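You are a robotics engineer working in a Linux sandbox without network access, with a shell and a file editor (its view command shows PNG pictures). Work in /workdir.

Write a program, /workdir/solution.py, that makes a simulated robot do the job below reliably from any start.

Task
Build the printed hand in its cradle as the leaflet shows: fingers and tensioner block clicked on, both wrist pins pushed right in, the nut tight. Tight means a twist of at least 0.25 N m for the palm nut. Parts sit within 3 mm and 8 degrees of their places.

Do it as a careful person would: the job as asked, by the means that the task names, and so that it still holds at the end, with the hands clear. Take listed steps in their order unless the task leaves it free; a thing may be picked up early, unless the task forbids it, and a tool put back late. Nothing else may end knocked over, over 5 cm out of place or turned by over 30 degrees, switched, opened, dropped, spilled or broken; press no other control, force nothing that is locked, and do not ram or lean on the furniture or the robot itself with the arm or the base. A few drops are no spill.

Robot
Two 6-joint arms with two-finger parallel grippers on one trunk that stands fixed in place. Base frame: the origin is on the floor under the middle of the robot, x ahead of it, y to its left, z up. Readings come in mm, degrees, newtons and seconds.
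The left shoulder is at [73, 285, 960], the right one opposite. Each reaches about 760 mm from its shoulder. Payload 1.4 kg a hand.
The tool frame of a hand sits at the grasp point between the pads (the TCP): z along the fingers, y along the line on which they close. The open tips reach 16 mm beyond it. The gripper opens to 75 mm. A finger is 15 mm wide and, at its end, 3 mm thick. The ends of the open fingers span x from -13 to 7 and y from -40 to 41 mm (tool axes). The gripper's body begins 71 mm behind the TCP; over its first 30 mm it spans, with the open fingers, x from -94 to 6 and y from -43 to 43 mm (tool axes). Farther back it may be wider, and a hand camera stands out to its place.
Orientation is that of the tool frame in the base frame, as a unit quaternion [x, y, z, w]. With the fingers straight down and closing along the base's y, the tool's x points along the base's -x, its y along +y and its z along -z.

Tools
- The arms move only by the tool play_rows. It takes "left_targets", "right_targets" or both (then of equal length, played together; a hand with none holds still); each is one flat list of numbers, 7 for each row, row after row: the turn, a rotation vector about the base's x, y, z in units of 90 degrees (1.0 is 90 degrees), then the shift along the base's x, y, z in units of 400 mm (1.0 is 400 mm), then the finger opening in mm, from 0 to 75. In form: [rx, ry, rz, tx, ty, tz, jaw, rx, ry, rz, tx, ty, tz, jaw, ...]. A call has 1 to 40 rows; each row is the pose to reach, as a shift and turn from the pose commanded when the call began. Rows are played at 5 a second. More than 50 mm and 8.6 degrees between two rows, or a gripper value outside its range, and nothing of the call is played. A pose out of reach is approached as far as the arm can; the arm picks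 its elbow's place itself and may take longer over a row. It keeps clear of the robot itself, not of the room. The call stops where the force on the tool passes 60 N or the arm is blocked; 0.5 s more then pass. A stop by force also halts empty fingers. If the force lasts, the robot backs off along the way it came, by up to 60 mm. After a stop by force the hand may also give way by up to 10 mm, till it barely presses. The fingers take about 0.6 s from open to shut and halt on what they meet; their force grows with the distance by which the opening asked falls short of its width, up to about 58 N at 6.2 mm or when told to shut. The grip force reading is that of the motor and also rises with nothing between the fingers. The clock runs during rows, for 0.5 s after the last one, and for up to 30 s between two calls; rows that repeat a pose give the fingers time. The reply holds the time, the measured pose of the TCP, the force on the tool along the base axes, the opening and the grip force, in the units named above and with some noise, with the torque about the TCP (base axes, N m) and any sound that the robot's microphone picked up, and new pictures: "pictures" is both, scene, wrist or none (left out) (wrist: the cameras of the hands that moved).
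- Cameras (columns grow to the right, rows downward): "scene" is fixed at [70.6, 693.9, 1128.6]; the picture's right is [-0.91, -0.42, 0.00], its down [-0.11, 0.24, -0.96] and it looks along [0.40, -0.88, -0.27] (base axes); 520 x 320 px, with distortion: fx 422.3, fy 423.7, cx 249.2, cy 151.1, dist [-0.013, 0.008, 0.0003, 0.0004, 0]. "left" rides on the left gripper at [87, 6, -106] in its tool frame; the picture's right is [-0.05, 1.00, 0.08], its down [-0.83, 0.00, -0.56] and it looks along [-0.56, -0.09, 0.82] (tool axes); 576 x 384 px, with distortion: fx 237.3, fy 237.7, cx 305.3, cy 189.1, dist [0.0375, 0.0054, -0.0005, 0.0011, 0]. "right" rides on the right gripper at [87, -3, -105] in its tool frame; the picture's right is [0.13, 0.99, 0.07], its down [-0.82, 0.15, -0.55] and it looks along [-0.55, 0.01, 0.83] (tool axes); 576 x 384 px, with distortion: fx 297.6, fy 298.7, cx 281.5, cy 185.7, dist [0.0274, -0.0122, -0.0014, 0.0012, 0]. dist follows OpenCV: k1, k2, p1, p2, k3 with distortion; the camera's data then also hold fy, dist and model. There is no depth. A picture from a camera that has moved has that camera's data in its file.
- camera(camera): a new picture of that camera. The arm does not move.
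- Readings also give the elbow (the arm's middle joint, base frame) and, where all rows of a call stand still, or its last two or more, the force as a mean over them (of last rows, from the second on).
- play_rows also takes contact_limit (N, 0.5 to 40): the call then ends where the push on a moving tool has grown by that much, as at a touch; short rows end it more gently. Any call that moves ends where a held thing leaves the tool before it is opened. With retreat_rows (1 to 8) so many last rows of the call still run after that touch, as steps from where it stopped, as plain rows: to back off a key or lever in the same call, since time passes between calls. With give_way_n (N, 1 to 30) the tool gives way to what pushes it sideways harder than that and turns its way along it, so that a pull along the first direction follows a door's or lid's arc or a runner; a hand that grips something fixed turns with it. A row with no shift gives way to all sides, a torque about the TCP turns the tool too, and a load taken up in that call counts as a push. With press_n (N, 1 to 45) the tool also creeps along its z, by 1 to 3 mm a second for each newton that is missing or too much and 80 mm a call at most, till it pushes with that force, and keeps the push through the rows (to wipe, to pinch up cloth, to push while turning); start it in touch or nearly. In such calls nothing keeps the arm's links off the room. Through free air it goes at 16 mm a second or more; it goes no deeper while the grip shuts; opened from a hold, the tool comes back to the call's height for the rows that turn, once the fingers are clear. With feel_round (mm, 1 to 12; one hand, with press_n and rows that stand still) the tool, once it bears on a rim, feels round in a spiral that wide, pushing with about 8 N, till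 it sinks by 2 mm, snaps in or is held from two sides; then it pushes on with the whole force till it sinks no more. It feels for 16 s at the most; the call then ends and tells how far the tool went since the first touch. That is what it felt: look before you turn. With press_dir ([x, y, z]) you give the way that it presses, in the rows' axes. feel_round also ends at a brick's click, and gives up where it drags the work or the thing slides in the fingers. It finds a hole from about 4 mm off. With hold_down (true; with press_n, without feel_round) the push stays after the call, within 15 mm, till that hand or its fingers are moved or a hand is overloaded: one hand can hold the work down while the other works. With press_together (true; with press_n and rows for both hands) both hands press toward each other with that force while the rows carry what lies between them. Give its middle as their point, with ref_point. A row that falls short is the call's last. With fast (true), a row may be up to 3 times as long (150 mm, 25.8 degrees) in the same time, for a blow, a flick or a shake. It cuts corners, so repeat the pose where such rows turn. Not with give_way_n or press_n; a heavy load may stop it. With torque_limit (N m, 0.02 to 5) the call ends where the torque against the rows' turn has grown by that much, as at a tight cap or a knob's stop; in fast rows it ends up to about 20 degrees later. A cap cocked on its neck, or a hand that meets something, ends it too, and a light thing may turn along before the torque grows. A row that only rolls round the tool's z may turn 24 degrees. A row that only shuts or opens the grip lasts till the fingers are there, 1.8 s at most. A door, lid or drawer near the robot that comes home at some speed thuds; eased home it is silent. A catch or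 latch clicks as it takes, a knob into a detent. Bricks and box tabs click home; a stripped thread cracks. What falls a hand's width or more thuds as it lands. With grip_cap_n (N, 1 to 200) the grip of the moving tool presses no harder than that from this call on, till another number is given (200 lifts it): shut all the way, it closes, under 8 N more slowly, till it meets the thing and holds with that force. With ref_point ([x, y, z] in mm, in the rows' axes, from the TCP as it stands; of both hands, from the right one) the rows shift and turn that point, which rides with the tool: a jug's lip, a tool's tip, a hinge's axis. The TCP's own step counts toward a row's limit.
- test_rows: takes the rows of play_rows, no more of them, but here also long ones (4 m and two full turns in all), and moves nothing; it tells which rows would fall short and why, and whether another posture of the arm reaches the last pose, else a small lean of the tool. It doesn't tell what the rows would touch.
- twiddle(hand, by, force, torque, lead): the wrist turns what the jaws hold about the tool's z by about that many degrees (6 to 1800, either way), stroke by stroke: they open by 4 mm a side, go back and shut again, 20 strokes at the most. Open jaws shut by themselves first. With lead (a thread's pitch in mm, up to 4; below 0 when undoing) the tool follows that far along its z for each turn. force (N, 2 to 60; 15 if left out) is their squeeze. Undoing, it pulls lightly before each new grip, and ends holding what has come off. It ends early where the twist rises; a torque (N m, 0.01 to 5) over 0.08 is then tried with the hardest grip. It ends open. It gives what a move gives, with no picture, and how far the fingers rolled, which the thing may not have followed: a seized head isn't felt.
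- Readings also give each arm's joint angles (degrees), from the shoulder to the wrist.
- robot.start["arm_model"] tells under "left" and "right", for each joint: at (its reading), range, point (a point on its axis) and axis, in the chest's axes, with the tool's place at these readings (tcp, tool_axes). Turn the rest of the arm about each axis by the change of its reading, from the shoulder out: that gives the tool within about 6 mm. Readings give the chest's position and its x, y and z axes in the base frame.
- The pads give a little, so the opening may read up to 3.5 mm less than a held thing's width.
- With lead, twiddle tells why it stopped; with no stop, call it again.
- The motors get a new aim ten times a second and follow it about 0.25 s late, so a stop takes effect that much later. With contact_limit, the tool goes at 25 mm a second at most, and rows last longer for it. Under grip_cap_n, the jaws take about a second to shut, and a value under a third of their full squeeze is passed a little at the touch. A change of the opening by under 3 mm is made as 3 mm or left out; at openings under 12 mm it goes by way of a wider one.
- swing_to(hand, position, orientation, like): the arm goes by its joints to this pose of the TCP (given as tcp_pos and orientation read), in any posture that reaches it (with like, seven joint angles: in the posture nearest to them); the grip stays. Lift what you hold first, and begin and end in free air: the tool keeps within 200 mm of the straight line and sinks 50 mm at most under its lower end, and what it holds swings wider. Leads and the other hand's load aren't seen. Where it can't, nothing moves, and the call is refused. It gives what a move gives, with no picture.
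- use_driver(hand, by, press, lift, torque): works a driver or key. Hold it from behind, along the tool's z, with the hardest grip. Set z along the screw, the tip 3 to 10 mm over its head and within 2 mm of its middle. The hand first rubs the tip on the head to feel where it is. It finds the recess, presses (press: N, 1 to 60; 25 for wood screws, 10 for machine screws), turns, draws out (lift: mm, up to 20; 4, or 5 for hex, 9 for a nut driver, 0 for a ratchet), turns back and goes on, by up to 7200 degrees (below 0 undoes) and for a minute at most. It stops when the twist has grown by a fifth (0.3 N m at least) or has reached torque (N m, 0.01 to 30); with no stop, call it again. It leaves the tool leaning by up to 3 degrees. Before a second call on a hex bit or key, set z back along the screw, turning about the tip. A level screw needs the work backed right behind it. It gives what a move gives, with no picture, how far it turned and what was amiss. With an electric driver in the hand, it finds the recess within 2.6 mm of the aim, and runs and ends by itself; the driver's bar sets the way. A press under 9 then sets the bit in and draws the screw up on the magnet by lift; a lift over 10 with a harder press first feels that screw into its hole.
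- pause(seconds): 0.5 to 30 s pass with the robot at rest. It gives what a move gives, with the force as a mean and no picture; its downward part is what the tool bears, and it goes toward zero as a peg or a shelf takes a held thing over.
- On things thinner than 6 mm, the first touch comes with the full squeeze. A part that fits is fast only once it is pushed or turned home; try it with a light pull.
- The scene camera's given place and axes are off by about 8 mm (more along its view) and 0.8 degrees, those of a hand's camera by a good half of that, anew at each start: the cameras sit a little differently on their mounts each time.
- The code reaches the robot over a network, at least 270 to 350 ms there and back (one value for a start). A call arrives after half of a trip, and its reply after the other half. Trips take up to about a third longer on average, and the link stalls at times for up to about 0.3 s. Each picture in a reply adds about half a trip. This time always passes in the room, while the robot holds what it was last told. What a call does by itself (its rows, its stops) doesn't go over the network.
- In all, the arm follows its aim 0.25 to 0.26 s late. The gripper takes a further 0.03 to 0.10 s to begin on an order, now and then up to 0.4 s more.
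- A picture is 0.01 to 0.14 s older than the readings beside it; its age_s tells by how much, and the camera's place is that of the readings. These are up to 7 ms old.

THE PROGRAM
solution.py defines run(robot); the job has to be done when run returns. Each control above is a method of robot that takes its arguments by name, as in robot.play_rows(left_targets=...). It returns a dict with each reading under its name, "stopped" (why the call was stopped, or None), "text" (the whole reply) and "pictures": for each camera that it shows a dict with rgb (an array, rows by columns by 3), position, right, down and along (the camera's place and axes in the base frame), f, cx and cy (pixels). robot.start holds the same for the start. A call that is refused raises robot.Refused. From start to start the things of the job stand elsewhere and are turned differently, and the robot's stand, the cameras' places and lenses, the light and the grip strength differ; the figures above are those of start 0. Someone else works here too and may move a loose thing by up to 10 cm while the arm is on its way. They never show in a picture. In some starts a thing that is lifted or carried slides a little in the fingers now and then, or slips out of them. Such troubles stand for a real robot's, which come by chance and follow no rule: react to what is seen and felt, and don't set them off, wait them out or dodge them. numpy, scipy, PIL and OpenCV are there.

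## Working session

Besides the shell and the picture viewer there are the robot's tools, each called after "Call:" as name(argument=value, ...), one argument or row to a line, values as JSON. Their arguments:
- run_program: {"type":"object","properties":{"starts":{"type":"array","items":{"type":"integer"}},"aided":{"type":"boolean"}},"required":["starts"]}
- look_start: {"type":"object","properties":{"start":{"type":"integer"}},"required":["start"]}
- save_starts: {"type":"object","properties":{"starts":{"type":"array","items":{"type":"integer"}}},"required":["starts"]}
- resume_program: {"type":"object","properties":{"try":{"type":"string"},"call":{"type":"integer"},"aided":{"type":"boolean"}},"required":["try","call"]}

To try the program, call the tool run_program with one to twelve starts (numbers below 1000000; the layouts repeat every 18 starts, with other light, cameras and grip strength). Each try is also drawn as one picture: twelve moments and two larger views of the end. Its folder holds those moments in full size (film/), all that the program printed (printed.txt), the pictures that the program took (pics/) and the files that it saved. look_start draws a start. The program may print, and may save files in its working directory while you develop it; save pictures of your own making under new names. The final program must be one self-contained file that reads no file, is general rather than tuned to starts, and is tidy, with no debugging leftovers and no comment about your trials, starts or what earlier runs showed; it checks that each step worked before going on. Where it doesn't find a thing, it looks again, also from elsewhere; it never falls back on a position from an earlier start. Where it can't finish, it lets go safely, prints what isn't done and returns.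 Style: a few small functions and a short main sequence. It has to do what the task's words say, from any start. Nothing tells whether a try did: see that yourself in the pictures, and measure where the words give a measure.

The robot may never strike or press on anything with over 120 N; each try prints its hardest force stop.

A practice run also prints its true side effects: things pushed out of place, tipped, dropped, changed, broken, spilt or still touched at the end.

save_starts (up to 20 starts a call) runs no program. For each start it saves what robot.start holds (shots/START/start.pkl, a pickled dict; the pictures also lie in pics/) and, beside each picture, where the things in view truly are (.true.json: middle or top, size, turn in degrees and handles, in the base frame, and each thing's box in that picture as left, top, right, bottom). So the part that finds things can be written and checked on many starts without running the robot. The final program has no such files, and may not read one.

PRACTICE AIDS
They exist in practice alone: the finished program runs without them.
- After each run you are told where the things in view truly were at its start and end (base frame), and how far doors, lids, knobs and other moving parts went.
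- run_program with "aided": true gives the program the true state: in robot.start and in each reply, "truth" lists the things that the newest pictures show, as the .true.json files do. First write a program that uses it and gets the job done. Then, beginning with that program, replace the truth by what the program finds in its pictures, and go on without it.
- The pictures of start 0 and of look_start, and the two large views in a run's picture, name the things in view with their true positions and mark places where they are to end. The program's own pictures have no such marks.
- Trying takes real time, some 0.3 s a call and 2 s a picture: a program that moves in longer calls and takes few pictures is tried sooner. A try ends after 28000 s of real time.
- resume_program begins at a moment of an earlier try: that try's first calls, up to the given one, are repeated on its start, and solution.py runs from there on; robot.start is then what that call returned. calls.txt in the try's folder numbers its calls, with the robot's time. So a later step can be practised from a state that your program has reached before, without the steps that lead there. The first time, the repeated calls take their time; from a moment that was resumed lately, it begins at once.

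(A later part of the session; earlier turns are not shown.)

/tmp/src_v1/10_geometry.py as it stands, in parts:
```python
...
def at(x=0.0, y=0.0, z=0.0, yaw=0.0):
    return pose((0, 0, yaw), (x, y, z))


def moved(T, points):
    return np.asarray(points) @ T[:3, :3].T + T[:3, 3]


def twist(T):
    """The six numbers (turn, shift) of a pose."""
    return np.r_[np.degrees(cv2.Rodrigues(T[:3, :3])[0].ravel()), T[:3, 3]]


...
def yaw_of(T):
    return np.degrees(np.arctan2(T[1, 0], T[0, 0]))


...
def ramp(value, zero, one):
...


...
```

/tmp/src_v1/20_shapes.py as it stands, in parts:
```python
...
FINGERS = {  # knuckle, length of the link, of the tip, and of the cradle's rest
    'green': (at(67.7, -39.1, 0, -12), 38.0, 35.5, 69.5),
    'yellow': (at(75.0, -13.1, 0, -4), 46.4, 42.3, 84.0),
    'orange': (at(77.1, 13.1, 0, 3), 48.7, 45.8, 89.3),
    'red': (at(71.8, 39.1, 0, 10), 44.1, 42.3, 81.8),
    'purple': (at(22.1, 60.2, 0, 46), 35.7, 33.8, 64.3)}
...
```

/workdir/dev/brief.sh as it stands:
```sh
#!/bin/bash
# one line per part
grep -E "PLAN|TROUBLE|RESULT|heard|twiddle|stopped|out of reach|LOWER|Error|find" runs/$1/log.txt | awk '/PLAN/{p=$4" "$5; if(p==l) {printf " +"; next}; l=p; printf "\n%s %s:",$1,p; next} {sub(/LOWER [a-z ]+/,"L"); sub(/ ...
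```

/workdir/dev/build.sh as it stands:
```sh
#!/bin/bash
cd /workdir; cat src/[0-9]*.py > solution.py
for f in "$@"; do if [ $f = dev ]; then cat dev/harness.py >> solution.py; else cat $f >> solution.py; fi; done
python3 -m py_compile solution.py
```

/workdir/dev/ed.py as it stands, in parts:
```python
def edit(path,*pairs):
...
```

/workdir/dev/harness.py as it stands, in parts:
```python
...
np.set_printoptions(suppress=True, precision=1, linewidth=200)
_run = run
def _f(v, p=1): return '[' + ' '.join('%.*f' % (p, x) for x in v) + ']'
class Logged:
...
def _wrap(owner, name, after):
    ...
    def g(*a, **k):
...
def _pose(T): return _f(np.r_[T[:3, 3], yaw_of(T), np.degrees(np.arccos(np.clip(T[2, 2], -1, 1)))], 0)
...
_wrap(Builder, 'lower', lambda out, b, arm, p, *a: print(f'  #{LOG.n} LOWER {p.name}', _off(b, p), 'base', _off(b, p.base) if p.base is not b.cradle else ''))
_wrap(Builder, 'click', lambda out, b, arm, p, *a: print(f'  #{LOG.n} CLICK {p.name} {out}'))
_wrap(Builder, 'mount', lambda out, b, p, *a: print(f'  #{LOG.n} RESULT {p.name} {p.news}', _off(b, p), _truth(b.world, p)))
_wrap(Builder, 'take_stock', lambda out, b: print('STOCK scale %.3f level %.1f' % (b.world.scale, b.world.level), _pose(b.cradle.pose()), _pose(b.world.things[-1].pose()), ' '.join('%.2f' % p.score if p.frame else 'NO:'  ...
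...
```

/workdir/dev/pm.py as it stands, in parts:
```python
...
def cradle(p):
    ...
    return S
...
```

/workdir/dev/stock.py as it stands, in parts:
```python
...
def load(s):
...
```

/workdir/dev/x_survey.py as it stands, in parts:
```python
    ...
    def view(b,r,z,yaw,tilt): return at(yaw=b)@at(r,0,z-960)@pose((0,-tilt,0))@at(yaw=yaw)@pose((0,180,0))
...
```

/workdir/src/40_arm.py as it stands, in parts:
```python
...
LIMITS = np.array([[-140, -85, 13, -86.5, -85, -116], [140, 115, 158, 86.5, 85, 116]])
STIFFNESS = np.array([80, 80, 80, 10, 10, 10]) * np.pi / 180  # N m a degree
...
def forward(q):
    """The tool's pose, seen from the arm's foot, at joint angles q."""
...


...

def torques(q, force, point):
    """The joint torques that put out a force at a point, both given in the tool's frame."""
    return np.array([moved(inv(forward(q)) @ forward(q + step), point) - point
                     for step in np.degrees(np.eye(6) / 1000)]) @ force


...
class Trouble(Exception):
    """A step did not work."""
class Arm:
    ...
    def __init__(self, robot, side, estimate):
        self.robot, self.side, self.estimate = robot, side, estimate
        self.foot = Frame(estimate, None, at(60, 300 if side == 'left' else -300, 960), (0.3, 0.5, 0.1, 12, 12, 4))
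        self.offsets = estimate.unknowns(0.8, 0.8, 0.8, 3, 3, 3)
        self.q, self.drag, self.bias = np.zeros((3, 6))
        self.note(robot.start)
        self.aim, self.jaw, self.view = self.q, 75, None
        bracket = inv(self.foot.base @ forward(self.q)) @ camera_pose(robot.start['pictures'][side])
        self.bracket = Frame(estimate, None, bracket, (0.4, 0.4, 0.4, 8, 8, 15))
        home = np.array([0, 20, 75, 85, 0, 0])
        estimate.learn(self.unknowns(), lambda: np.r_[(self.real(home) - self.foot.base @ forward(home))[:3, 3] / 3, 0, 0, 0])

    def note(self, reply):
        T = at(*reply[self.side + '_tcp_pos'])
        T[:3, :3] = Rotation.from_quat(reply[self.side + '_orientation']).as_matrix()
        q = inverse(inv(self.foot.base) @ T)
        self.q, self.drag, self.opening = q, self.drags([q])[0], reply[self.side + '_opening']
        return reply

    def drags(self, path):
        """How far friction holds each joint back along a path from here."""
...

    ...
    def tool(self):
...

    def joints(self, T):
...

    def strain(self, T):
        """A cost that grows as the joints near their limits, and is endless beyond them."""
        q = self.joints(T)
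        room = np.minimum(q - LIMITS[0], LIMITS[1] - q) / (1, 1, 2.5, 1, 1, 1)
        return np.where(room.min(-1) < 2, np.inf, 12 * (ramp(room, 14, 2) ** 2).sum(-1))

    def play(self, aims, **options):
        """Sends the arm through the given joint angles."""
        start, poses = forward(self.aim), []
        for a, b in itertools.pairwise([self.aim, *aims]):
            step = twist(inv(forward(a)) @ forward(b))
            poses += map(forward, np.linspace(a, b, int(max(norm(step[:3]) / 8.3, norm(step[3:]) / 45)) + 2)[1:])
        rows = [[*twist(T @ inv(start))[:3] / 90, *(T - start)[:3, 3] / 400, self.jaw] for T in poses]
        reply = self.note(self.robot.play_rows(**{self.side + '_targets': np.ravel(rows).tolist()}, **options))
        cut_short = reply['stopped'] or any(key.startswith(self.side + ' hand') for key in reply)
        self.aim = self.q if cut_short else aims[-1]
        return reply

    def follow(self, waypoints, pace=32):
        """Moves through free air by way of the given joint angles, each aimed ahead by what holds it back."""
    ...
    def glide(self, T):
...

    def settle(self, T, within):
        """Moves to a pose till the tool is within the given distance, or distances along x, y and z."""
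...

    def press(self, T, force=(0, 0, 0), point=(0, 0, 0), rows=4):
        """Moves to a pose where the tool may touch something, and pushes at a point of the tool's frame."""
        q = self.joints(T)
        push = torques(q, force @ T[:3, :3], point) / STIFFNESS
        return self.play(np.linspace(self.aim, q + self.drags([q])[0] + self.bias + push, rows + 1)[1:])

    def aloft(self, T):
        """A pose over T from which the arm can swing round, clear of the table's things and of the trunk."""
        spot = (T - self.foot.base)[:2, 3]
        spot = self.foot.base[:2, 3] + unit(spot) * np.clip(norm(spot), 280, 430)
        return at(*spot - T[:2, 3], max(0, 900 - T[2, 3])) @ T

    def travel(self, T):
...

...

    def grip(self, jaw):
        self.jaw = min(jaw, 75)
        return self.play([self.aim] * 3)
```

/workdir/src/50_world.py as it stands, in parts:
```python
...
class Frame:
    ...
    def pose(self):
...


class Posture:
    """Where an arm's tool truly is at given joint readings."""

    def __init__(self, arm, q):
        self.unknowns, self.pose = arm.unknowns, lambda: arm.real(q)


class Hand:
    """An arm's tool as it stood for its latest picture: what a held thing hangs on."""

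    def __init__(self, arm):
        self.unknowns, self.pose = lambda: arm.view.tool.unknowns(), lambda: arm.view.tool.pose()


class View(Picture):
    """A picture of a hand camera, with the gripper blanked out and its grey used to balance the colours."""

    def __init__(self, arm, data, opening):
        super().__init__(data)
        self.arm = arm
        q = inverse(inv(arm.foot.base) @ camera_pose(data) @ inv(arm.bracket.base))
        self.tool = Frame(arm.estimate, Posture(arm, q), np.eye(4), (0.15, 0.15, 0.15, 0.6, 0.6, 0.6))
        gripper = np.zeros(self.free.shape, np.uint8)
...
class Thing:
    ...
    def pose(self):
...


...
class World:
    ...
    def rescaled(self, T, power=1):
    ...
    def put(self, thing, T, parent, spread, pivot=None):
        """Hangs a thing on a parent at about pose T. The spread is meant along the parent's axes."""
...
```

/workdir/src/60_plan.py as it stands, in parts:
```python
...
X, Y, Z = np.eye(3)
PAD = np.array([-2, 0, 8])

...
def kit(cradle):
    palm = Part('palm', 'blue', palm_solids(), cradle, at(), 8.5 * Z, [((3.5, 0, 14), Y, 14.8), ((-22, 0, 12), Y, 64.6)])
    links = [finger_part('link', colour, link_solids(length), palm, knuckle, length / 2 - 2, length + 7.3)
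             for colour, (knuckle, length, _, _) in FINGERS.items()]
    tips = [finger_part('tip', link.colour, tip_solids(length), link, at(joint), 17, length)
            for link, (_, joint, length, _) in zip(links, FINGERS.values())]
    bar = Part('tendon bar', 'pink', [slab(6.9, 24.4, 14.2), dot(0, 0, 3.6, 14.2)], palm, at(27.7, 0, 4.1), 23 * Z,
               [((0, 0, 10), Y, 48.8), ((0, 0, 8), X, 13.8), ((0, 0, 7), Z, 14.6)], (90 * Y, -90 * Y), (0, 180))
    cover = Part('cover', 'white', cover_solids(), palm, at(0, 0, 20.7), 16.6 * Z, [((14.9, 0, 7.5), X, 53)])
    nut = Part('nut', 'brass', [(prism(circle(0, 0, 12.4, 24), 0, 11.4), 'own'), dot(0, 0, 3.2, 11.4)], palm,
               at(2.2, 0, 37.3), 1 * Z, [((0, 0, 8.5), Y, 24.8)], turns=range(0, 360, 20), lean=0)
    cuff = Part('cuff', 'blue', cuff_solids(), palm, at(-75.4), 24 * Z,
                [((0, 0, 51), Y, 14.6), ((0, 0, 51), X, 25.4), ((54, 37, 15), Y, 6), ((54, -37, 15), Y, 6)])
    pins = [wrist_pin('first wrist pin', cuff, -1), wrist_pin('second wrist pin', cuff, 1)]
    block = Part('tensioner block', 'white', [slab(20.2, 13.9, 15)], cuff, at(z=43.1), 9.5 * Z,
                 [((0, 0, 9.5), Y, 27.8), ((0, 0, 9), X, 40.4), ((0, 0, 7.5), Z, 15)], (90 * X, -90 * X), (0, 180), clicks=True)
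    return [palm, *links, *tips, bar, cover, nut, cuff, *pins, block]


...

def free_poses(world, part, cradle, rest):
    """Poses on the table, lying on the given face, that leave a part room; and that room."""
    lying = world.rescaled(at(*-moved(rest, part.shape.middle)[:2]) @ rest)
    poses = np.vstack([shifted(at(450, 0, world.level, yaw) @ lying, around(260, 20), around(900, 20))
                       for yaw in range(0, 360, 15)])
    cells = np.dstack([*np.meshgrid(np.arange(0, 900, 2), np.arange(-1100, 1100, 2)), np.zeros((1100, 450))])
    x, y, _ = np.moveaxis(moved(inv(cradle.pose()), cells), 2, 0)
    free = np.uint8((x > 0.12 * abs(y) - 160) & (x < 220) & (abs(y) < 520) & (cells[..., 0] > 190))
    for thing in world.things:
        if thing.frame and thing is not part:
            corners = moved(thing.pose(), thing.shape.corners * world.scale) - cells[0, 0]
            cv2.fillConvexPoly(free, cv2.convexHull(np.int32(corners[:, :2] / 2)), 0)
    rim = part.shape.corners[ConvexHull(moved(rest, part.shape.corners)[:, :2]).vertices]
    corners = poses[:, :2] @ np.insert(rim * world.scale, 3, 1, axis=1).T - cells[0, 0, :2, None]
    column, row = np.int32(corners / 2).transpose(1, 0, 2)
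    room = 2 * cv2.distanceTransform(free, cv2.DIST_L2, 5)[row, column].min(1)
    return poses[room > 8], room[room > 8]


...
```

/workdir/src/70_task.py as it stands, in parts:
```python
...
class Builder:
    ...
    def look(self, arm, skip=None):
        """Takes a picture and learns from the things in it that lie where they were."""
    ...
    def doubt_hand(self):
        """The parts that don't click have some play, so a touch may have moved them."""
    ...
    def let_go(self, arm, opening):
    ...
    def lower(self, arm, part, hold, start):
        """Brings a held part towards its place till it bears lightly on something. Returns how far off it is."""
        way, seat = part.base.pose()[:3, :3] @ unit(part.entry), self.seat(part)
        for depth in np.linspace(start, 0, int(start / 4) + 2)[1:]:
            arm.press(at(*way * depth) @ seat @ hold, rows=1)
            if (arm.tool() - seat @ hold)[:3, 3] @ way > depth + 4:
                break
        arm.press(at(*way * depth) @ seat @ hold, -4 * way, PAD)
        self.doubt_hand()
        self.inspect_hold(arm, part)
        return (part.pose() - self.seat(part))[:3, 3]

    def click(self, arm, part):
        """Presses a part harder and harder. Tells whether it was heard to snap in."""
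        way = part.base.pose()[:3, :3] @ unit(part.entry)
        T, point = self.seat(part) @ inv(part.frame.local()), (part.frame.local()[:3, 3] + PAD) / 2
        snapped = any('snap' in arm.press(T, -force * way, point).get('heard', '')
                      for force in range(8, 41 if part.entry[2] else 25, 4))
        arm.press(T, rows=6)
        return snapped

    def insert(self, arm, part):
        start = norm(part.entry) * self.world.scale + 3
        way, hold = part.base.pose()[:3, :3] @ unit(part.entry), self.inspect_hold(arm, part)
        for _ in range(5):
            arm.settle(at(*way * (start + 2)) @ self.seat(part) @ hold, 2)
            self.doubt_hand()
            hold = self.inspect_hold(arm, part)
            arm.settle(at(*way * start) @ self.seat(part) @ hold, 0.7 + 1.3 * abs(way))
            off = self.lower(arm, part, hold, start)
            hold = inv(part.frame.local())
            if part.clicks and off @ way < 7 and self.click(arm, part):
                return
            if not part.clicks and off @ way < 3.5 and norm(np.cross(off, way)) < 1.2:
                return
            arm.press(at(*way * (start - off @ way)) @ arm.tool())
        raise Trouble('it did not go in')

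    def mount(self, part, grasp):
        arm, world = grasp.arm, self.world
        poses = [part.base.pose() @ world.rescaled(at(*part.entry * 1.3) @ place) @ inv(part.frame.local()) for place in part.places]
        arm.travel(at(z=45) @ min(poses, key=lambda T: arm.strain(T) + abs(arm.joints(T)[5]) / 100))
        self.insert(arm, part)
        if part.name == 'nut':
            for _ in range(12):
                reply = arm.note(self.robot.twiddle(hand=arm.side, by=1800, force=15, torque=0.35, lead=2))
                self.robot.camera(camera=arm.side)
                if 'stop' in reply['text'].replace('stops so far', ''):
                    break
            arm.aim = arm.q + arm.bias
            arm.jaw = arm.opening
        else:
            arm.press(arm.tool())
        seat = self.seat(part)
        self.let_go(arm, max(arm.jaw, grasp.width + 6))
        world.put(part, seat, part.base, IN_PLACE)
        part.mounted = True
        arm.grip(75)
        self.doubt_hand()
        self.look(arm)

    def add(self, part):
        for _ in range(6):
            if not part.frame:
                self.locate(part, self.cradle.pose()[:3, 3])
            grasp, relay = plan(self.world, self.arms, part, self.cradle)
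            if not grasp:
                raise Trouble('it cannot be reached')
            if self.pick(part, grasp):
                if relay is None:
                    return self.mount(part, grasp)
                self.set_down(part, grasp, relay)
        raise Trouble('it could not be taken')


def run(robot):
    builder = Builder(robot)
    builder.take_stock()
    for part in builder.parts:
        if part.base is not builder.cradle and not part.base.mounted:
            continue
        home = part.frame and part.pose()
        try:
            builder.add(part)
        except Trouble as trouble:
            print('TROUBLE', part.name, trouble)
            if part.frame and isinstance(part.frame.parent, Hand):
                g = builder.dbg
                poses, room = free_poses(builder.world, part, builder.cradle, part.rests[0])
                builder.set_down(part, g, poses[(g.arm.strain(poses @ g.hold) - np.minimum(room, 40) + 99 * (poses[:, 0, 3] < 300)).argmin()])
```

```bash
cd /workdir && export OMP_NUM_THREADS=1 OPENBLAS_NUM_THREADS=1
dev/build.sh dev; cat > /tmp/pr.py <<'EOF'
exec(open('dev/stock.py').read())
TIP=np.array([5.7,0,14.2])
for s in (18,19,20,21,22,23,24,25,26,29,30,32):
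    b,w=load(s); C=b.cradle.pose(); out=[]
    for c in ('green','orange','purple'):
        P=C@w.rescaled(FINGERS[c][0]@at(FINGERS[c][1]+3,0,16.6)); best=[]
        for yaws in ((0,),range(-180,180,15)):
          o=[]
          for arm in b.arms:
            for yaw in yaws:
                for lean in range(0,41,4):
                    T=P@at(yaw=yaw)@pose((0,180-lean,0))@at(*-TIP); q=arm.joints(T)
                    if arm.strain(T)>1e9: continue
                    a=q+torques(q,-70*Z@T[:3,:3],TIP)/STIFFNESS
                    o.append((round(min(np.minimum(a-LIMITS[0],LIMITS[1]-a).min(),np.minimum(q-LIMITS[0],LIMITS[1]-q).min())),arm.side[0],yaw,lean))
          best.append(max(o))
        out.append(best)
    N=C@w.rescaled(at(2.2,0,38))
    rng=[sum(arm.strain(N@at(yaw=y)@pose((0,180,0))@at(0,0,-8))<1e9 for y in range(0,360,5))*5 for arm in b.arms]
    print(s,_pose(C),'%.2f'%w.scale,str(out).replace(' ','').replace("'",''),*rng)
EOF
python3 /tmp/pr.py
```

```text
18 [462 -270 763 7 0] 0.98 [[(29,r,0,40),(30,r,30,40)],[(27,r,0,40),(27,r,30,40)],[(37,r,0,40),(37,r,0,40)]] 0 240
19 [378 -289 759 7 0] 0.88 [[(37,r,0,12),(37,r,0,12)],[(35,r,0,36),(36,r,-15,36)],[(42,r,0,12),(44,r,-30,12)]] 0 240
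20 [343 -350 766 -3 0] 0.88 [[(36,r,0,12),(36,r,15,12)],[(34,r,0,16),(34,r,15,12)],[(40,r,0,12),(43,r,-30,12)]] 0 245
21 [344 -353 750 -4 0] 0.88 [[(39,r,0,12),(39,r,60,40)],[(37,r,0,16),(38,r,45,40)],[(44,r,0,12),(46,r,-30,12)]] 0 245
22 [420 -349 753 -1 0] 0.92 [[(30,r,0,40),(30,r,30,40)],[(28,r,0,40),(28,r,15,40)],[(37,r,0,40),(37,r,0,40)]] 0 240
23 [424 -322 752 3 0] 0.95 [[(34,r,0,40),(35,r,-15,40)],[(32,r,0,40),(33,r,-15,40)],[(38,r,0,12),(41,r,-45,12)]] 0 240
24 [505 -247 766 3 0] 0.88 [[(16,r,0,40),(17,r,15,40)],[(13,r,0,40),(13,r,15,40)],[(22,r,0,40),(23,r,-15,40)]] 0 240
25 [436 237 766 -4 0] 0.99 [[(23,l,0,40),(23,l,30,40)],[(21,l,0,40),(21,l,15,40)],[(30,l,0,40),(31,l,-15,40)]] 240 0
26 [390 -281 754 3 0] 0.93 [[(38,r,0,32),(39,r,60,40)],[(37,r,0,36),(38,r,30,40)],[(43,r,0,16),(45,r,-30,12)]] 0 240
29 [502 148 754 -6 0] 0.93 [[(11,l,0,40),(11,l,0,40)],[(9,l,0,40),(9,l,0,40)],[(20,l,0,40),(24,l,-45,40)]] 140 0
30 [461 -114 764 6 0] 0.94 [[(12,r,0,40),(15,r,45,40)],[(7,r,0,40),(9,r,30,40)],[(17,r,0,40),(25,l,-75,40)]] 0 145
32 [457 211 759 -2 0] 0.90 [[(27,l,0,40),(27,l,15,40)],[(25,l,0,40),(25,l,15,40)],[(33,l,0,40),(35,l,-15,40)]] 240 0
```

```bash
cd /workdir && export OMP_NUM_THREADS=1 OPENBLAS_NUM_THREADS=1 && cat dev/ed.py && python3 - <<'EOF'
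exec(open('dev/ed.py').read())
edit('src/40_arm.py',
("""def torques(q, force, point):
    \"\"\"The joint torques that put out a force at a point, both given in the tool's frame.\"\"\"
    return np.array([moved(inv(forward(q)) @ forward(q + step), point) - point
                     for step in np.degrees(np.eye(6) / 1000)]) @ force
""","""def lead(q, force, point, torque=0):
    \"\"\"How far past q the joints have to aim for a force at a point and a torque about z, all in the tool's frame.\"\"\"
    steps = np.array([twist(inv(forward(q) @ at(*point)) @ forward(q + step) @ at(*point)) for step in np.degrees(np.eye(6) / 1000)])
    return (steps[:, 3:] @ force + 1000 * np.radians(steps[:, 2]) * torque) / STIFFNESS


def strain(q):
    \"\"\"A cost that grows as the joints near their limits, and is endless beyond them.\"\"\"
    room = np.minimum(q - LIMITS[0], LIMITS[1] - q) / (1, 1, 2.5, 1, 1, 1)
    return np.where(room.min(-1) < 2, np.inf, 12 * (ramp(room, 14, 2) ** 2).sum(-1))
"""),
(("    def strain(self, T):","    def play("),"""    def strain(self, T):
        return strain(self.joints(T))

"""),
("        self.note(robot.start)\n","        self.sounds = ''\n        self.note(robot.start)\n"),
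("reply[self.side + '_opening']\n","reply[self.side + '_opening']\n        self.force, self.torque = np.array([reply[self.side + '_ft_force'], reply[self.side + '_wrist_torque']])\n        self.sounds += reply.get('heard', '')\n"),
(("    def press(","    def aloft("),"""    def press(self, T, force=(0, 0, 0), point=(0, 0, 0), torque=0, rows=4):
        \"\"\"Moves to a pose where the tool may touch something, and pushes at a point of the tool's frame.\"\"\"
        q = self.joints(T)
        aim = q + self.drags([q])[0] + self.bias + lead(q, force @ T[:3, :3], point, torque)
        self.play(np.linspace(self.aim, aim, rows + 1)[1:])

    def rub(self, poses, push):
        \"\"\"Moves through the given poses while pushing along the fingers.\"\"\"
        path = self.joints(np.array(poses))
        self.play(path + self.drags(path) + self.bias + [lead(q, (0, 0, push), (0, 0, 0)) for q in path])

"""),
("""    def grip(self, jaw):
        self.jaw = min(jaw, 75)
        return self.play([self.aim] * 3)
""","""    def grip(self, jaw, force=200):
        self.jaw = min(jaw, 75)
        self.play([self.aim] * 3, grip_cap_n=force)
"""))
edit('src/50_world.py',
(("class Posture:","class View("),'''class Posture:
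    """Where an arm's tool truly is at given joint readings."""

    def __init__(self, arm, q):
        self.unknowns, self.pose = arm.unknowns, functools.partial(arm.real, q)


class Hand:
    """An arm's tool as it stood for its latest picture: what a held thing hangs on."""

    def __init__(self, arm):
        self.arm = arm

    def unknowns(self):
        return self.arm.view.tool.unknowns()

    def pose(self):
        return self.arm.view.tool.pose()


'''))
edit('src/60_plan.py',("at(-75.4)","at(-78.8)"),
("PAD = np.array([-2, 0, 8])","PAD, FINGERTIP = np.array([[-2, 0, 8], [5.7, 0, 14.2]])"))
edit('src/70_task.py',
(("    def click(","    def insert("),""),
("""            if part.clicks and off @ way < 7 and self.click(arm, part):
                return
            if not part.clicks and off @ way < 3.5 and norm(np.cross(off, way)) < 1.2:
""","""            if 'snap' in arm.sounds or off @ way < (4.5 if part.clicks else 3.5) and norm(np.cross(off, way)) < 1.5:
"""),
("        start = norm(part.entry) * self.world.scale + 3\n","        start, arm.sounds = norm(part.entry) * self.world.scale + 3, ''\n"),
(("        if part.name == 'nut':","        seat = self.seat(part)\n        self.let_go"),"        arm.press(arm.tool())\n"),
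("    def add(self, part):",'''    def click(self, arm, part):
        """Presses on a part with shut fingers, harder and harder, till it is heard to snap in."""
        arm.grip(0)
        for _ in range(3):
            if 'snap' in arm.sounds:
                return
            spot = part.base.pose() @ self.world.rescaled(part.places[0] @ (at(z=15) if part.colour == 'white' else at(3, 0, 16.6)))
            T = pressing(arm, spot)
            arm.settle(at(z=8) @ T, (1, 1, 3))
            for force in range(5, 86, 5):
                arm.press(at(z=1) @ T, -force * Z, FINGERTIP)
                print('     press', force, arm.force, moved(inv(spot) @ arm.tool(), FINGERTIP), arm.sounds)
                if 'snap' in arm.sounds or norm(arm.force) > 50:
                    break
            arm.press(at(z=1) @ T, rows=force // 5 + 2)
            arm.glide(at(z=40) @ T)
        if 'snap' not in arm.sounds:
            raise Trouble('it did not click')

    def squeeze(self, arm, pin):
        """Pinches a wrist pin's head and the palm's lug together."""
        world, cuff = self.world, pin.base
        spot = cuff.pose() @ world.rescaled(at(49.5, pin.places[0][1, 3], 18.5))
        T = min((leaning(spot, lean) for lean in (10, 14, 18, 22, 26)), key=arm.strain)
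        arm.grip(24.3 * world.scale + 11)
        arm.travel(at(z=45) @ T)
        self.look(arm)
        T = at(*(cuff.pose() @ world.rescaled(at(49.5, pin.places[0][1, 3], 18.5)) - spot)[:3, 3]) @ T
        arm.settle(at(z=12) @ T, (0.8, 0.8, 3))
        arm.settle(T, 1)
        print('     squeeze at', twist(inv(T) @ arm.tool()))
        self.look(arm)
        for force in (10, 20, 30, 40, 200):
            arm.grip(0, force)
            arm.grip(0, force)
            print('     squeeze', force, arm.opening / world.scale, arm.sounds)
        self.look(arm)
        self.let_go(arm, arm.opening + 8)

    def screw(self, arm, nut):
        world, width = self.world, 24.8 * self.world.scale
        for stroke in range(22):
            seat = nut.base.pose() @ world.rescaled(at(2.2, 0, 29.1))
            height = (inv(seat) @ nut.pose())[2, 3]
            poses = [T for yaw in range(0, 360, 7)
                     if arm.strain(T := seat @ at(0, 0, height + 17, yaw) @ pose(180 * X)) < np.inf]
            poses.sort(key=lambda T: arm.joints(T)[5])
            poses = max(np.split(np.array(poses), np.flatnonzero(np.diff(arm.joints(np.array(poses))[:, 5]) > 12) + 1), key=len)
            arm.jaw = width + 12
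            arm.follow([arm.joints(at(z=16) @ poses[0])])
            arm.settle(at(z=13) @ poses[0], (1.5, 1.5, 4))
            arm.settle(poses[0], 1.2)
            arm.grip(0, 20)
            log = []
            for batch in np.array_split(poses, len(poses) // 8):
                arm.rub(batch, 5)
                log.append('%.2f/%.1f' % (arm.torque[2], (arm.aim - arm.q)[5]))
                if abs(arm.torque[2]) > 0.4:
                    break
            print('     stroke', stroke, len(poses) * 7, 'h=%.1f' % height, arm.opening, *log, twist(inv(batch[-1]) @ arm.tool()), arm.force)
            done = abs(arm.torque[2]) > 0.4 or stroke == 21
            if done:
                arm.grip(0)
                for torque in (0.5, 0.5, 0.75, 0.75, 1, 1, 1.25, 1.5, 2):
                    before = arm.tool()
                    arm.press(seat @ at(0, 0, height + 17, yaw_of(inv(seat) @ arm.tool())) @ pose(180 * X), -5 * Z, torque=torque)
                    print('     tighten', torque, arm.torque[2], twist(inv(before) @ arm.tool()), arm.sounds)
            arm.press(arm.tool())
            arm.grip(width + 12)
            arm.glide(at(z=16) @ arm.tool())
            self.doubt_hand()
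            world.put(nut, seat @ at(z=height), nut.base, (0.3, 0.3, 30, 0.3, 0.3, 3))
            self.look(arm)
            if done:
                break

    def add(self, part):'''),
("""        self.doubt_hand()
        self.look(arm)

    def click""","""        self.doubt_hand()
        self.look(arm)
        if part.name == 'nut':
            self.screw(arm, part)
            part.places = [at(2.2, 0, 29.1)]
        elif 'pin' in part.name:
            self.squeeze(arm, part)
        elif part.clicks:
            self.click(arm, part)

    def click"""),
("        home = part.frame and part.pose()\n","        if ONLY and not any(word in part.name for word in ONLY):\n            continue\n"))
edit('src/60_plan.py',("def free_poses(",'''def leaning(spot, lean):
    """The tool's pose with the edge of its fingertips on a spot, pointing down and somewhat along the spot's x."""
    return spot @ pose((0, 180 - lean, 0)) @ at(*-FINGERTIP)


def pressing(arm, spot):
    """The pose from which an arm can press hardest on a spot."""
    def cost(lean):
        T = leaning(spot, lean)
        q = arm.joints(T)
        return strain(q) + strain(q + lead(q, -70 * T[2, :3], FINGERTIP)) + ((lean - 12) / 10) ** 2
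    return leaning(spot, min(range(48, 11, -4), key=cost))


def free_poses('''))
s=open('dev/harness.py').read()
s=s.replace("_run = run\n","_run = run; ONLY = None\n",1)
s=s.replace("_wrap(Builder, 'click', lambda out, b, arm, p, *a: print(f'  #{LOG.n} CLICK {p.name} {out}'))\n","")
open('dev/harness.py','w').write(s)
EOF
echo "ONLY=('palm','orange','cover','nut','cuff','pin','block')" > /tmp/only.py; dev/build.sh dev /tmp/only.py
```

```text
def edit(path,*pairs):
    path='/workdir/'+path; s=open(path).read()
    for old,new in pairs:
        if isinstance(old,tuple):
            a=s.index(old[0]); b=s.index(old[1],a) if old[1] else len(s); s=s[:a]+new+s[b:]
        else:
            assert s.count(old)==1,(path,old,s.count(old)); s=s.replace(old,new)
    open(path,'w').write(s)
```

Call:
run_program(
  starts=[18,25,30,26],
  aided=true,
)

```text
start 18: the program ran to its end; ended at 1661 s after 943 calls; force stops 13, the hardest at 70 N; side effects: the hand isn't clear of hand cuff; picture: runs/015_start18/film.png
truly, at the start (base frame, mm): printed palm middle [301.0, -70.0, 761.0], turned -76.0 degrees; tendon bar middle [381.0, -658.0, 750.0], turned -165.0 degrees; palm cover middle [454.0, -21.0, 747.0], turned -97.0 degrees; forearm cuff middle [618.0, 162.0, 769.0], turned -154.0 degrees; wrist pin middle [435.0, -423.0, 751.0], turned 164.0 degrees; wrist pin middle [496.0, -397.0, 751.0], turned -48.0 degrees; thumb link middle [323.0, 97.0, 751.0], turned 57.0 degrees; thumb tip middle [618.0, -189.0, 751.0], turned 121.0 degrees; finger link middle [539.0, -462.0, 751.0], turned -23.0 degrees; finger tip middle [487.0, 114.0, 751.0], turned 56.0 degrees; finger link middle [416.0, -121.0, 751.0], turned 94.0 degrees; finger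 tip middle [477.0, -737.0, 751.0], turned -156.0 degrees; finger link middle [306.0, -442.0, 751.0], turned 136.0 degrees; finger tip middle [282.0, -330.0, 751.0], turned 168.0 degrees; finger link middle [616.0, -106.0, 751.0], turned 17.0 degrees; finger tip middle [565.0, 11.0, 751.0], turned -27.0 degrees
truly, at the end (base frame, mm): printed palm middle [472.0, -355.0, 774.0], turned 154.0 degrees; tendon bar middle [381.0, -658.0, 750.0], turned -165.0 degrees; palm cover middle [467.0, -343.0, 784.0], turned 154.0 degrees; forearm cuff middle [418.0, -37.0, 769.0], turned -88.0 degrees; wrist pin middle [405.0, -417.0, 751.0], turned 159.0 degrees; wrist pin middle [412.0, -391.0, 751.0], turned -61.0 degrees; thumb link middle [323.0, 97.0, 751.0], turned 57.0 degrees; thumb tip middle [618.0, -189.0, 751.0], turned 121.0 degrees; finger link middle [539.0, -462.0, 751.0], turned -23.0 degrees; finger tip middle [487.0, 114.0, 751.0], turned 56.0 degrees; finger link middle [441.0, -421.0, 753.0], turned 153.0 degrees; finger tip middle [424.0, -460.0, 752.0], turned 154.0 degrees; finger link middle [306.0, -442.0, 751.0], turned 136.0 degrees; finger tip middle [282.0, -330.0, 751.0], turned 168.0 degrees; finger link middle [616.0, -106.0, 751.0], turned 17.0 degrees; finger tip middle [565.0, 11.0, 751.0], turned -27.0 degrees

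start 25: the program ran to its end; ended at 1397 s after 797 calls; force stops 0; side effects: none; picture: runs/015_start25/film.png
truly, at the start (base frame, mm): printed palm middle [414.0, 459.0, 764.0], turned 179.0 degrees; tendon bar middle [352.0, 36.0, 752.0], turned 95.0 degrees; palm cover middle [496.0, 575.0, 750.0], turned -6.0 degrees; forearm cuff middle [567.0, 650.0, 772.0], turned 78.0 degrees; wrist pin middle [443.0, 107.0, 753.0], turned 125.0 degrees; wrist pin middle [270.0, -13.0, 753.0], turned -49.0 degrees; thumb link middle [596.0, 154.0, 754.0], turned -89.0 degrees; thumb tip middle [391.0, 548.0, 754.0], turned 59.0 degrees; finger link middle [311.0, 553.0, 754.0], turned -124.0 degrees; finger tip middle [580.0, 84.0, 754.0], turned 154.0 degrees; finger link middle [289.0, -132.0, 754.0], turned -167.0 degrees; finger tip middle [294.0, 84.0, 754.0], turned 28.0 degrees; finger link middle [626.0, 247.0, 754.0], turned 33.0 degrees; finger tip middle [615.0, -30.0, 754.0], turned 42.0 degrees; finger link middle [270.0, 354.0, 754.0], turned 12.0 degrees; finger tip middle [636.0, 367.0, 754.0], turned -144.0 degrees
truly, at the end (base frame, mm): printed palm middle [462.0, 246.0, 785.0], turned -95.0 degrees; tendon bar middle [352.0, 36.0, 752.0], turned 95.0 degrees; palm cover middle [450.0, 236.0, 792.0], turned -97.0 degrees; forearm cuff middle [472.0, 480.0, 772.0], turned -135.0 degrees; wrist pin middle [443.0, 107.0, 753.0], turned 125.0 degrees; wrist pin middle [270.0, -13.0, 753.0], turned -49.0 degrees; thumb link middle [596.0, 154.0, 754.0], turned -89.0 degrees; thumb tip middle [391.0, 548.0, 754.0], turned 59.0 degrees; finger link middle [311.0, 553.0, 754.0], turned -124.0 degrees; finger tip middle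 [580.0, 84.0, 754.0], turned 154.0 degrees; finger link middle [538.0, 243.0, 776.0], turned -95.0 degrees; finger tip middle [390.0, 442.0, 754.0], turned -92.0 degrees; finger link middle [626.0, 247.0, 754.0], turned 33.0 degrees; finger tip middle [615.0, -30.0, 754.0], turned 42.0 degrees; finger link middle [270.0, 354.0, 754.0], turned 12.0 degrees; finger tip middle [636.0, 367.0, 754.0], turned -144.0 degrees

start 30: the program ran to its end; ended at 675 s after 428 calls; force stops 3, the hardest at 72 N; side effects: hand pin on the floor; picture: runs/015_start30/film.png
truly, at the start (base frame, mm): printed palm middle [617.0, 276.0, 762.0], turned 114.0 degrees; tendon bar middle [269.0, 106.0, 750.0], turned -91.0 degrees; palm cover middle [659.0, 153.0, 748.0], turned 32.0 degrees; forearm cuff middle [473.0, 92.0, 769.0], turned 77.0 degrees; wrist pin middle [338.0, 149.0, 751.0], turned 139.0 degrees; wrist pin middle [485.0, 292.0, 751.0], turned -105.0 degrees; thumb link middle [337.0, -489.0, 752.0], turned 167.0 degrees; thumb tip middle [453.0, -242.0, 752.0], turned 168.0 degrees; finger link middle [428.0, -439.0, 752.0], turned 111.0 degrees; finger tip middle [279.0, -208.0, 752.0], turned -170.0 degrees; finger link middle [285.0, -7.0, 752.0], turned -5.0 degrees; finger tip middle [298.0, -285.0, 752.0], turned 139.0 degrees; finger link middle [535.0, -326.0, 752.0], turned 146.0 degrees; finger tip middle [404.0, -504.0, 752.0], turned 14.0 degrees; finger link middle [395.0, -406.0, 752.0], turned -64.0 degrees; finger tip middle [478.0, -413.0, 752.0], turned -143.0 degrees
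truly, at the end (base frame, mm): printed palm middle [485.0, -100.0, 782.0], turned -84.0 degrees; tendon bar middle [269.0, 106.0, 750.0], turned -91.0 degrees; palm cover middle [682.0, 119.0, 748.0], turned 34.0 degrees; forearm cuff middle [473.0, 92.0, 769.0], turned 77.0 degrees; wrist pin middle [485.0, 292.0, 751.0], turned -105.0 degrees; thumb link middle [337.0, -489.0, 752.0], turned 167.0 degrees; finger link middle [428.0, -439.0, 752.0], turned 111.0 degrees; finger link middle [556.0, -89.0, 773.0], turned -83.0 degrees; finger tip middle [413.0, -323.0, 752.0], turned -95.0 degrees; finger link middle [535.0, -326.0, 752.0], turned 146.0 degrees; finger tip middle [404.0, -504.0, 752.0], turned 14.0 degrees; finger link middle [395.0, -406.0, 752.0], turned -64.0 degrees; finger tip middle [478.0, -413.0, 752.0], turned -143.0 degrees; palm nut middle [595.0, 123.0, 749.0], turned 69.0 degrees; tensioner block middle [616.0, -416.0, 751.0], turned -108.0 degrees; tape measure middle [787.0, 377.0, 775.0], turned -65.0 degrees

start 26: the program ran to its end; ended at 543 s after 313 calls; force stops 0; side effects: none; picture: runs/015_start26/film.png
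truly, at the start (base frame, mm): printed palm middle [286.0, -71.0, 753.0], turned 80.0 degrees; tendon bar middle [366.0, -699.0, 743.0], turned -103.0 degrees; palm cover middle [426.0, -38.0, 740.0], turned -14.0 degrees; forearm cuff middle [590.0, 30.0, 761.0], turned -74.0 degrees; wrist pin middle [584.0, -200.0, 744.0], turned -94.0 degrees; wrist pin middle [479.0, -466.0, 744.0], turned -106.0 degrees; thumb link middle [411.0, -510.0, 744.0], turned 25.0 degrees; thumb tip middle [488.0, -382.0, 744.0], turned 47.0 degrees; finger link middle [561.0, -342.0, 744.0], turned 110.0 degrees; finger tip middle [400.0, 63.0, 744.0], turned 80.0 degrees; finger link middle [531.0, -699.0, 744.0], turned 115.0 degrees; finger tip middle [582.0, 133.0, 744.0], turned 129.0 degrees; finger link middle [382.0, 144.0, 744.0], turned 9.0 degrees; finger tip middle [288.0, 100.0, 744.0], turned -117.0 degrees; finger link middle [230.0, -307.0, 744.0], turned 175.0 degrees; finger tip middle [239.0, -751.0, 744.0], turned -29.0 degrees
truly, at the end (base frame, mm): printed palm middle [413.0, -269.0, 773.0], turned -87.0 degrees; tendon bar middle [366.0, -699.0, 743.0], turned -103.0 degrees; palm cover middle [425.0, -38.0, 740.0], turned -20.0 degrees; forearm cuff middle [590.0, 30.0, 761.0], turned -74.0 degrees; wrist pin middle [584.0, -200.0, 744.0], turned -94.0 degrees; wrist pin middle [479.0, -466.0, 744.0], turned -106.0 degrees; thumb link middle [411.0, -510.0, 744.0], turned 25.0 degrees; thumb tip middle [488.0, -382.0, 744.0], turned 47.0 degrees; finger link middle [561.0, -342.0, 744.0], turned 110.0 degrees; finger tip middle [400.0, 63.0, 744.0], turned 80.0 degrees; finger link middle [483.0, -262.0, 765.0], turned -88.0 degrees; finger tip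 middle [330.0, -460.0, 744.0], turned -94.0 degrees; finger link middle [382.0, 144.0, 744.0], turned 9.0 degrees; finger tip middle [288.0, 100.0, 744.0], turned -117.0 degrees; finger link middle [230.0, -307.0, 744.0], turned 175.0 degrees; finger tip middle [239.0, -751.0, 744.0], turned -29.0 degrees
```

```bash
cd /workdir; for s in 18 25 26 30; do echo "== $s"; dev/brief.sh 015_start$s 420 | grep -v '^$'; tail -1 runs/015_start$s/log.txt | cut -c1-150; done
```

```text
== 18
#38 palm at: #61 L[-0.1 -0.1 0.1 -0.0 0.4 2.3]; #66 R e=0.59 [0.1 -0.5 0.1 0.9 0.4 0.2] ;
#66 orange link: + #119 L[0.2 -0.6 0.2 0.1 -0.1 1.5];TROUBLE orange link it did not click;
#174 orange tip: #209 L[-0.5 -1.0 -0.5 0.1 -0.6 -0.8]; #227 F=[-7.9, -0.6, 3.1] w=0.0 stopped in row 4 (right hand): the arm was blocked (hand on something outside); the commanded pose is now the measured one; #228 F=[-8.3, -1.2, 4.6] w=0.0 stopped in row 8 (right hand): the arm was blocked (hand on something outside); the commanded pose is now the measured one; #229 F=[-9.5, -1.5, 3.9] w=0.0 stopped in row 8 (right 
#282 cover at: #318 L[-0.2 -0.2 -0.2 0.7 2.3 19.3]; #327 L[0.1 -0.0 -0.1 0.0 1.0 19.2]; #341 L[-0.3 -0.4 -0.3 0.6 -1.6 2.2]; #352 L[-0.2 -0.2 -0.1 -0.1 -1.5 2.2]; #357 R e=0.85 [-0.1 -0.0 -0.2 -0.6 0.5 0.2] ;
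#357 nut at: + #411 L[0.3 -0.6 0.2 -0.2 -0.1 1.1]; #808 F=[2.9, -0.1, -1.1] w=0.6 right hand out of reach, approached as far as the arm can: row 4 (row 4: joint 6 at its end (1 is at the shoulder); short by 3.0 mm and 4.0 degrees); #809 F=[1.2, 0.8, -1.0] w=0.6 right hand out of reach, approached as far as the arm can: row 1 (row 1: joint 6 at its end (1 is at the shoulder); short by 6.0 mm and 2.0 degrees); #810 F=[
#818 cuff at: + #877 L[0.7 -0.2 -0.1 0.2 1.5 20.3]; #895 L[0.1 -0.9 -0.1 1.3 0.4 17.7]; #905 L[-0.2 0.1 0.1 -2.9 1.5 13.2]; #918 L[-0.1 0.3 -0.3 -4.2 2.1 12.9]; #929 L[-0.1 0.3 -0.4 -1.9 0.9 13.2];TROUBLE cuff it did not go in;
  #932 hold w=13.6 e=0.36 c=0.82 lat 1.9 ray 2.9 rot 3.0 [1.5 -2.4 0.7 1.1 0.4 2.8] | true [8.5 0.3 6.3] -90 21
== 25
#38 palm at: #61 L[0.2 0.0 0.1 -0.1 0.4 1.9]; #66 R e=0.62 [0.2 -0.3 0.1 0.7 0.4 0.2] ;
#66 orange link: #90 L[-0.0 -0.4 0.3 -0.5 0.3 1.8];TROUBLE orange link it did not click;
#141 orange tip: + #191 L[-0.1 0.5 0.1 -1.7 0.1 -0.6]; #203 L[-0.1 0.3 0.2 -1.8 -0.5 -0.5]; #211 L[0.2 -0.7 0.0 2.1 -0.4 9.5]; #228 L[0.2 0.8 -0.2 -1.7 -0.0 -0.7]; #244 L[0.4 0.6 -0.2 -1.8 0.1 -1.1];TROUBLE orange tip it did not go in;
#253 cover at: #285 L[-0.1 -0.3 0.0 0.6 0.0 0.6]; #290 R e=0.84 [-0.2 -0.0 -0.1 0.8 -0.4 0.1] ;
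#290 nut at: + #346 L[-0.0 0.5 0.7 -1.1 -0.7 1.5]; #518 F=[0.6, 0.8, 0.5] w=0.4 stopped in row 3 (left hand): the held thing left the tool; the commanded pose is now the measured one; #529 F=[1.3, 1.0, 2.1] w=0.0 stopped in row 9 (left hand): the held thing left the tool; the commanded pose is now the measured one; #560 F=[0.2, -0.2, 0.4] w=0.0 stopped in row 7 (left hand): the held thing left the tool; the commanded
#694 cuff at: + #744 L[-0.6 0.1 -0.2 0.3 -0.7 25.3]; #753 L[-0.4 -0.7 -0.2 0.7 -0.9 25.6]; #761 L[0.3 -0.8 1.3 3.2 -2.6 26.2]; #776 L[-0.1 -0.5 0.2 1.6 1.2 26.2]; #787 L[0.4 -0.3 0.9 2.4 -2.9 26.2];TROUBLE cuff it did not go in;
  #790 hold w=13.8 e=0.50 c=0.85 lat 0.6 ray 0.2 rot 1.0 [3.9 -2.7 0.5 0.5 0.8 1.5] | true [-0.2 1.3 2.1] -134 4
== 26
#39 palm at: + #75 L[0.2 0.1 0.3 -0.4 0.4 1.4]; #80 R e=0.59 [0.2 -0.2 0.1 0.2 0.4 0.2] ;
#80 orange link: + #128 L[-0.2 -1.5 0.1 -1.1 -0.3 2.7];TROUBLE orange link it did not click;
#192 orange tip: + #247 L[-0.0 -0.4 -0.1 1.1 0.6 9.1]; #256 L[0.1 -0.8 0.0 2.0 0.6 9.6]; #269 L[-0.2 0.5 -0.2 -2.1 0.3 -0.7]; #277 L[-0.7 0.8 0.3 -2.3 -0.1 -1.0]; #292 L[-0.2 0.5 0.3 -2.4 -1.0 2.3];TROUBLE orange tip it did not go in;
#301 cover at: #311 F=[-2.0, -2.4, -2.0] w=1.2 stopped in row 5 (right hand): the held thing left the tool; the commanded pose is now the measured one;TROUBLE cover the arm was stopped on its way; raise Trouble('the arm was stopped on its way');<run_path>.Trouble: the arm was stopped on its way;
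<run_path>.Trouble: it is not in the hand
== 30
#38 palm at: #73 F=[0.0, -1.2, 18.3] w=25.5 heard: thud; + #79 find palm 1v 0.50 [337 174 745 70 0] ; + #115 L[-0.2 0.1 -0.2 -0.5 -0.0 1.6]; #120 R e=0.64 [0.2 -0.2 -0.0 0.7 -0.1 0.2] ;
#120 orange link: #152 L[-0.0 -1.2 0.1 2.7 -0.4 9.6]; #172 L[0.1 0.0 0.5 -2.6 -1.0 3.5]; #184 L[0.2 -1.0 -0.5 2.2 1.3 9.5]; #194 L[0.3 -0.1 0.1 -2.1 -0.6 2.7]; #207 L[0.1 -1.3 0.4 -1.3 -0.3 2.1]; #223 F=[-3.7, -2.8, -0.3] w=0.0 stopped in row 4 (right hand): the arm was blocked (hand on something outside); the commanded pose is now the measured one; #224 F=[-5.7, -2.7, 1.6] w=0.0 stopped in row 8 (right hand): the ar
#275 orange tip: + #330 L[1.2 -0.8 -0.6 2.3 0.7 9.6]; #349 L[0.6 -0.8 0.4 1.6 0.7 10.0]; #365 L[-0.1 0.5 0.5 -4.5 0.0 0.4]; #383 L[0.5 -0.5 0.8 0.6 0.4 10.2]; #403 L[-0.7 1.2 -0.2 -3.7 -0.3 3.2];TROUBLE orange tip it did not go in;
#413 cover at:TROUBLE cover it is not in the hand;
<run_path>.Trouble: it is not in the hand
```

```bash
cd /workdir && for s in 18 25 26 30; do echo "== $s"; grep -E "press .*snap" runs/015_start$s/log.txt;  grep -E "stroke|tighten" runs/015_start$s/log.txt | head -17| cut -c1-170; done
```

```text
== 18
     stroke 0 245 h=8.1 24.0 0.08/-1.1 0.04/0.3 0.06/2.0 0.08/2.9 [ 3.4  7.5 -0.7 -2.4 -0.5  3.4] [-1.9 -0.2  1.6]
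     stroke 1 245 h=10.9 24.2 0.08/-1.0 0.06/0.5 0.08/2.2 0.07/2.7 [ 3.2  7.5 -0.7 -0.3  0.9  0.4] [2.9 0.4 0. ]
     stroke 2 238 h=10.8 24.2 0.05/-0.8 0.04/0.6 0.09/2.3 0.10/3.1 [ 3.3  8.3 -0.8  1.7 -0.4 -0.5] [1.2 0.8 0.4]
     stroke 3 238 h=7.3 24.2 0.06/-0.5 0.11/1.1 0.06/2.4 0.14/2.8 [ 2.1  7.4  0.1 -6.2  2.2 -1.7] [ 4.8 -2.   1.9]
     stroke 4 245 h=7.4 0.0 0.02/-1.1 0.04/0.8 0.02/2.3 0.05/2.8 [ 6.2  7.3  0.  -3.7 -9.   2.2] [ 4.1 -0.3  1.6]
     stroke 5 245 h=7.4 0.0 0.05/-1.0 0.07/0.9 0.07/2.3 0.05/2.5 [ 5.8  7.7 -0.7 -3.2 -5.8 16.1] [ 2.9 -1.7 -1.1]
     stroke 6 245 h=7.3 0.1 0.04/-1.0 0.06/0.8 0.06/2.7 0.07/2.6 [ 4.9  5.7 -0.  -8.2 -6.2  3.9] [ 3.  -0.7 -0.5]
     stroke 7 245 h=7.2 0.8 0.01/-1.4 0.06/0.5 0.06/2.4 0.02/2.3 [ 5.2  5.3  0.1 -7.7 -6.4 10.9] [-1.2 -1.   0.1]
     stroke 8 245 h=7.2 0.0 0.03/-1.1 0.05/0.7 0.05/2.3 0.04/2.5 [ 5.4  5.9 -0.  -7.7 -7.7  4.7] [ 3.2 -0.5 -0.4]
     stroke 9 245 h=7.1 0.1 0.08/-1.1 0.05/0.7 0.04/2.1 0.10/2.5 [ 4.5  5.5  0.3 -9.9 -4.9  5.9] [ 5.4 -2.3 -1.5]
     stroke 10 245 h=7.0 0.8 0.06/-1.3 0.07/0.7 0.03/2.4 0.09/2.6 [ 4.7  5.9  0.  -7.8 -4.   3.4] [ 2.4 -1.1 -2.1]
     stroke 11 245 h=6.9 0.0 0.06/-1.1 0.00/0.7 0.06/2.6 0.05/2.6 [ 4.7  5.7  0.4 -9.  -4.   5.3] [ 0.9 -1.1 -0.5]
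     stroke 12 245 h=6.9 0.0 0.05/-1.0 0.08/0.9 0.07/2.4 0.04/2.2 [ 4.   6.   0.1 -7.2 -1.9  6.2] [ 3.3 -0.7 -0.4]
     stroke 13 245 h=6.9 0.6 0.05/-1.1 0.04/0.8 0.04/2.4 0.02/2.5 [ 4.8  5.8  0.1 -9.9 -5.3  6.7] [ 1.1 -0.6 -0.3]
     stroke 14 245 h=6.9 0.0 0.05/-1.2 0.04/0.7 -0.04/2.1 0.03/2.3 [ 4.6  5.7  0.3 -8.4 -4.9  5.9] [ 3.7 -1.3 -0.4]
     stroke 15 245 h=6.9 0.1 0.08/-1.0 0.02/0.9 0.03/2.2 0.02/2.7 [ 4.4  6.   0.1 -7.2 -3.6  2.3] [ 4.  -2.1 -1.8]
     stroke 16 245 h=6.9 0.2 0.00/-0.9 0.06/0.6 0.04/2.2 0.03/2.6 [ 4.6  5.1  0.5 -7.9 -4.1  6.3] [ 1.8 -0.3 -0.3]
== 25
     stroke 0 245 h=8.2 24.4 0.06/0.7 0.07/0.9 0.07/0.7 0.06/0.8 [ 0.3 -0.4 -0.3 -0.8 -0.9  3.2] [ 3.5 -1.2  2.4]
     stroke 1 245 h=8.7 24.1 0.03/0.8 0.03/0.4 0.02/0.5 0.04/0.6 [ 0.2 -0.2 -0.   0.2 -0.4  2.6] [ 3.6 -1.2  1.9]
     stroke 2 245 h=6.9 24.4 0.05/0.3 0.08/0.5 0.02/0.4 0.07/0.9 [ 0.4  0.1 -0.7  0.3 -0.8 -0.6] [ 4.6 -1.5  3.8]
     stroke 3 245 h=6.2 24.4 0.02/0.3 0.06/0.5 0.05/0.7 0.07/0.7 [ 0.2 -0.3 -0.3 -0.4 -0.2  1.8] [ 1.8 -0.9  3. ]
     stroke 4 245 h=5.8 24.3 0.04/0.5 0.07/0.3 0.08/0.2 0.02/0.5 [ 0.  -0.1 -0.4 -0.4 -0.2  0.4] [ 2.3 -0.1  3. ]
     stroke 5 245 h=5.0 24.4 0.06/0.4 0.11/0.6 0.06/0.4 0.02/0.4 [ 0.2 -0.5 -0.  -0.4 -0.3  1.8] [ 3.3 -1.3  3.7]
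     stroke 6 245 h=4.7 24.4 0.06/0.6 0.04/0.4 0.06/0.7 0.03/0.6 [ 0.2 -0.5  0.1 -1.2 -0.2  1.6] [ 3.4 -1.8  3.7]
     stroke 7 245 h=3.5 24.4 0.04/0.7 0.04/0.3 0.07/0.5 0.01/0.4 [ 0.1 -0.5  0.2 -0.6  0.1  1.8] [ 0.9 -1.   2.6]
     stroke 8 245 h=2.7 24.6 0.08/1.1 0.18/1.8 0.30/2.3 0.33/2.2 [ 0.4  0.5 -1.9  4.5 -0.3  3. ] [ 1.7 -0.7  5.5]
     stroke 9 245 h=2.4 24.4 0.17/1.5 0.38/2.6 0.30/1.9 0.21/1.9 [-0.1  0.4 -1.7  3.7  0.1  2.4] [3.2 0.4 2.5]
     stroke 10 245 h=2.5 0.4 0.26/1.8 0.26/2.2 0.05/0.2 -0.03/0.0 [ -1.1  -3.2 -37.7 -12.9  11.4   2.2] [0.6 0.8 0.5]
     stroke 11 245 h=2.1 0.0 0.22/1.1 0.00/0.0 0.02/0.1 0.06/-0.2 [-2.6 -0.4  1.1 -2.9 14.   2. ] [ 6.2 -4.2  0.4]
     stroke 12 245 h=2.5 24.4 0.28/2.0 0.29/1.6 0.21/1.7 0.25/1.7 [-0.2 -0.6 -1.4 -1.4 -0.1  2.5] [ 0.7 -1.1  2.8]
     stroke 13 245 h=2.5 0.0 0.12/0.7 0.00/0.0 0.02/0.1 0.03/-0.1 [-3.2  1.   1.1 -0.1 13.9  2.2] [ 6.8 -3.2 -1. ]
     stroke 14 245 h=3.0 0.0 0.31/1.7 0.23/2.2 0.01/0.0 0.06/0.0 [ -1.8  -1.7   1.3 -13.9   9.    3.1] [ 0.9 -4.6  2.8]
     stroke 15 245 h=2.9 24.3 0.32/1.3 0.28/1.7 0.23/1.6 0.34/1.9 [ 0.3  0.5 -1.7 -0.3  0.   2.6] [ 4.9 -1.1  0.7]
     stroke 16 245 h=2.5 0.0 0.23/1.2 0.06/0.0 0.05/-0.1 0.05/-0.2 [-2.3  0.3  0.7 -0.8 13.4 -1.4] [ 4.9 -1.8 -1.1]
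== 26
== 30
```

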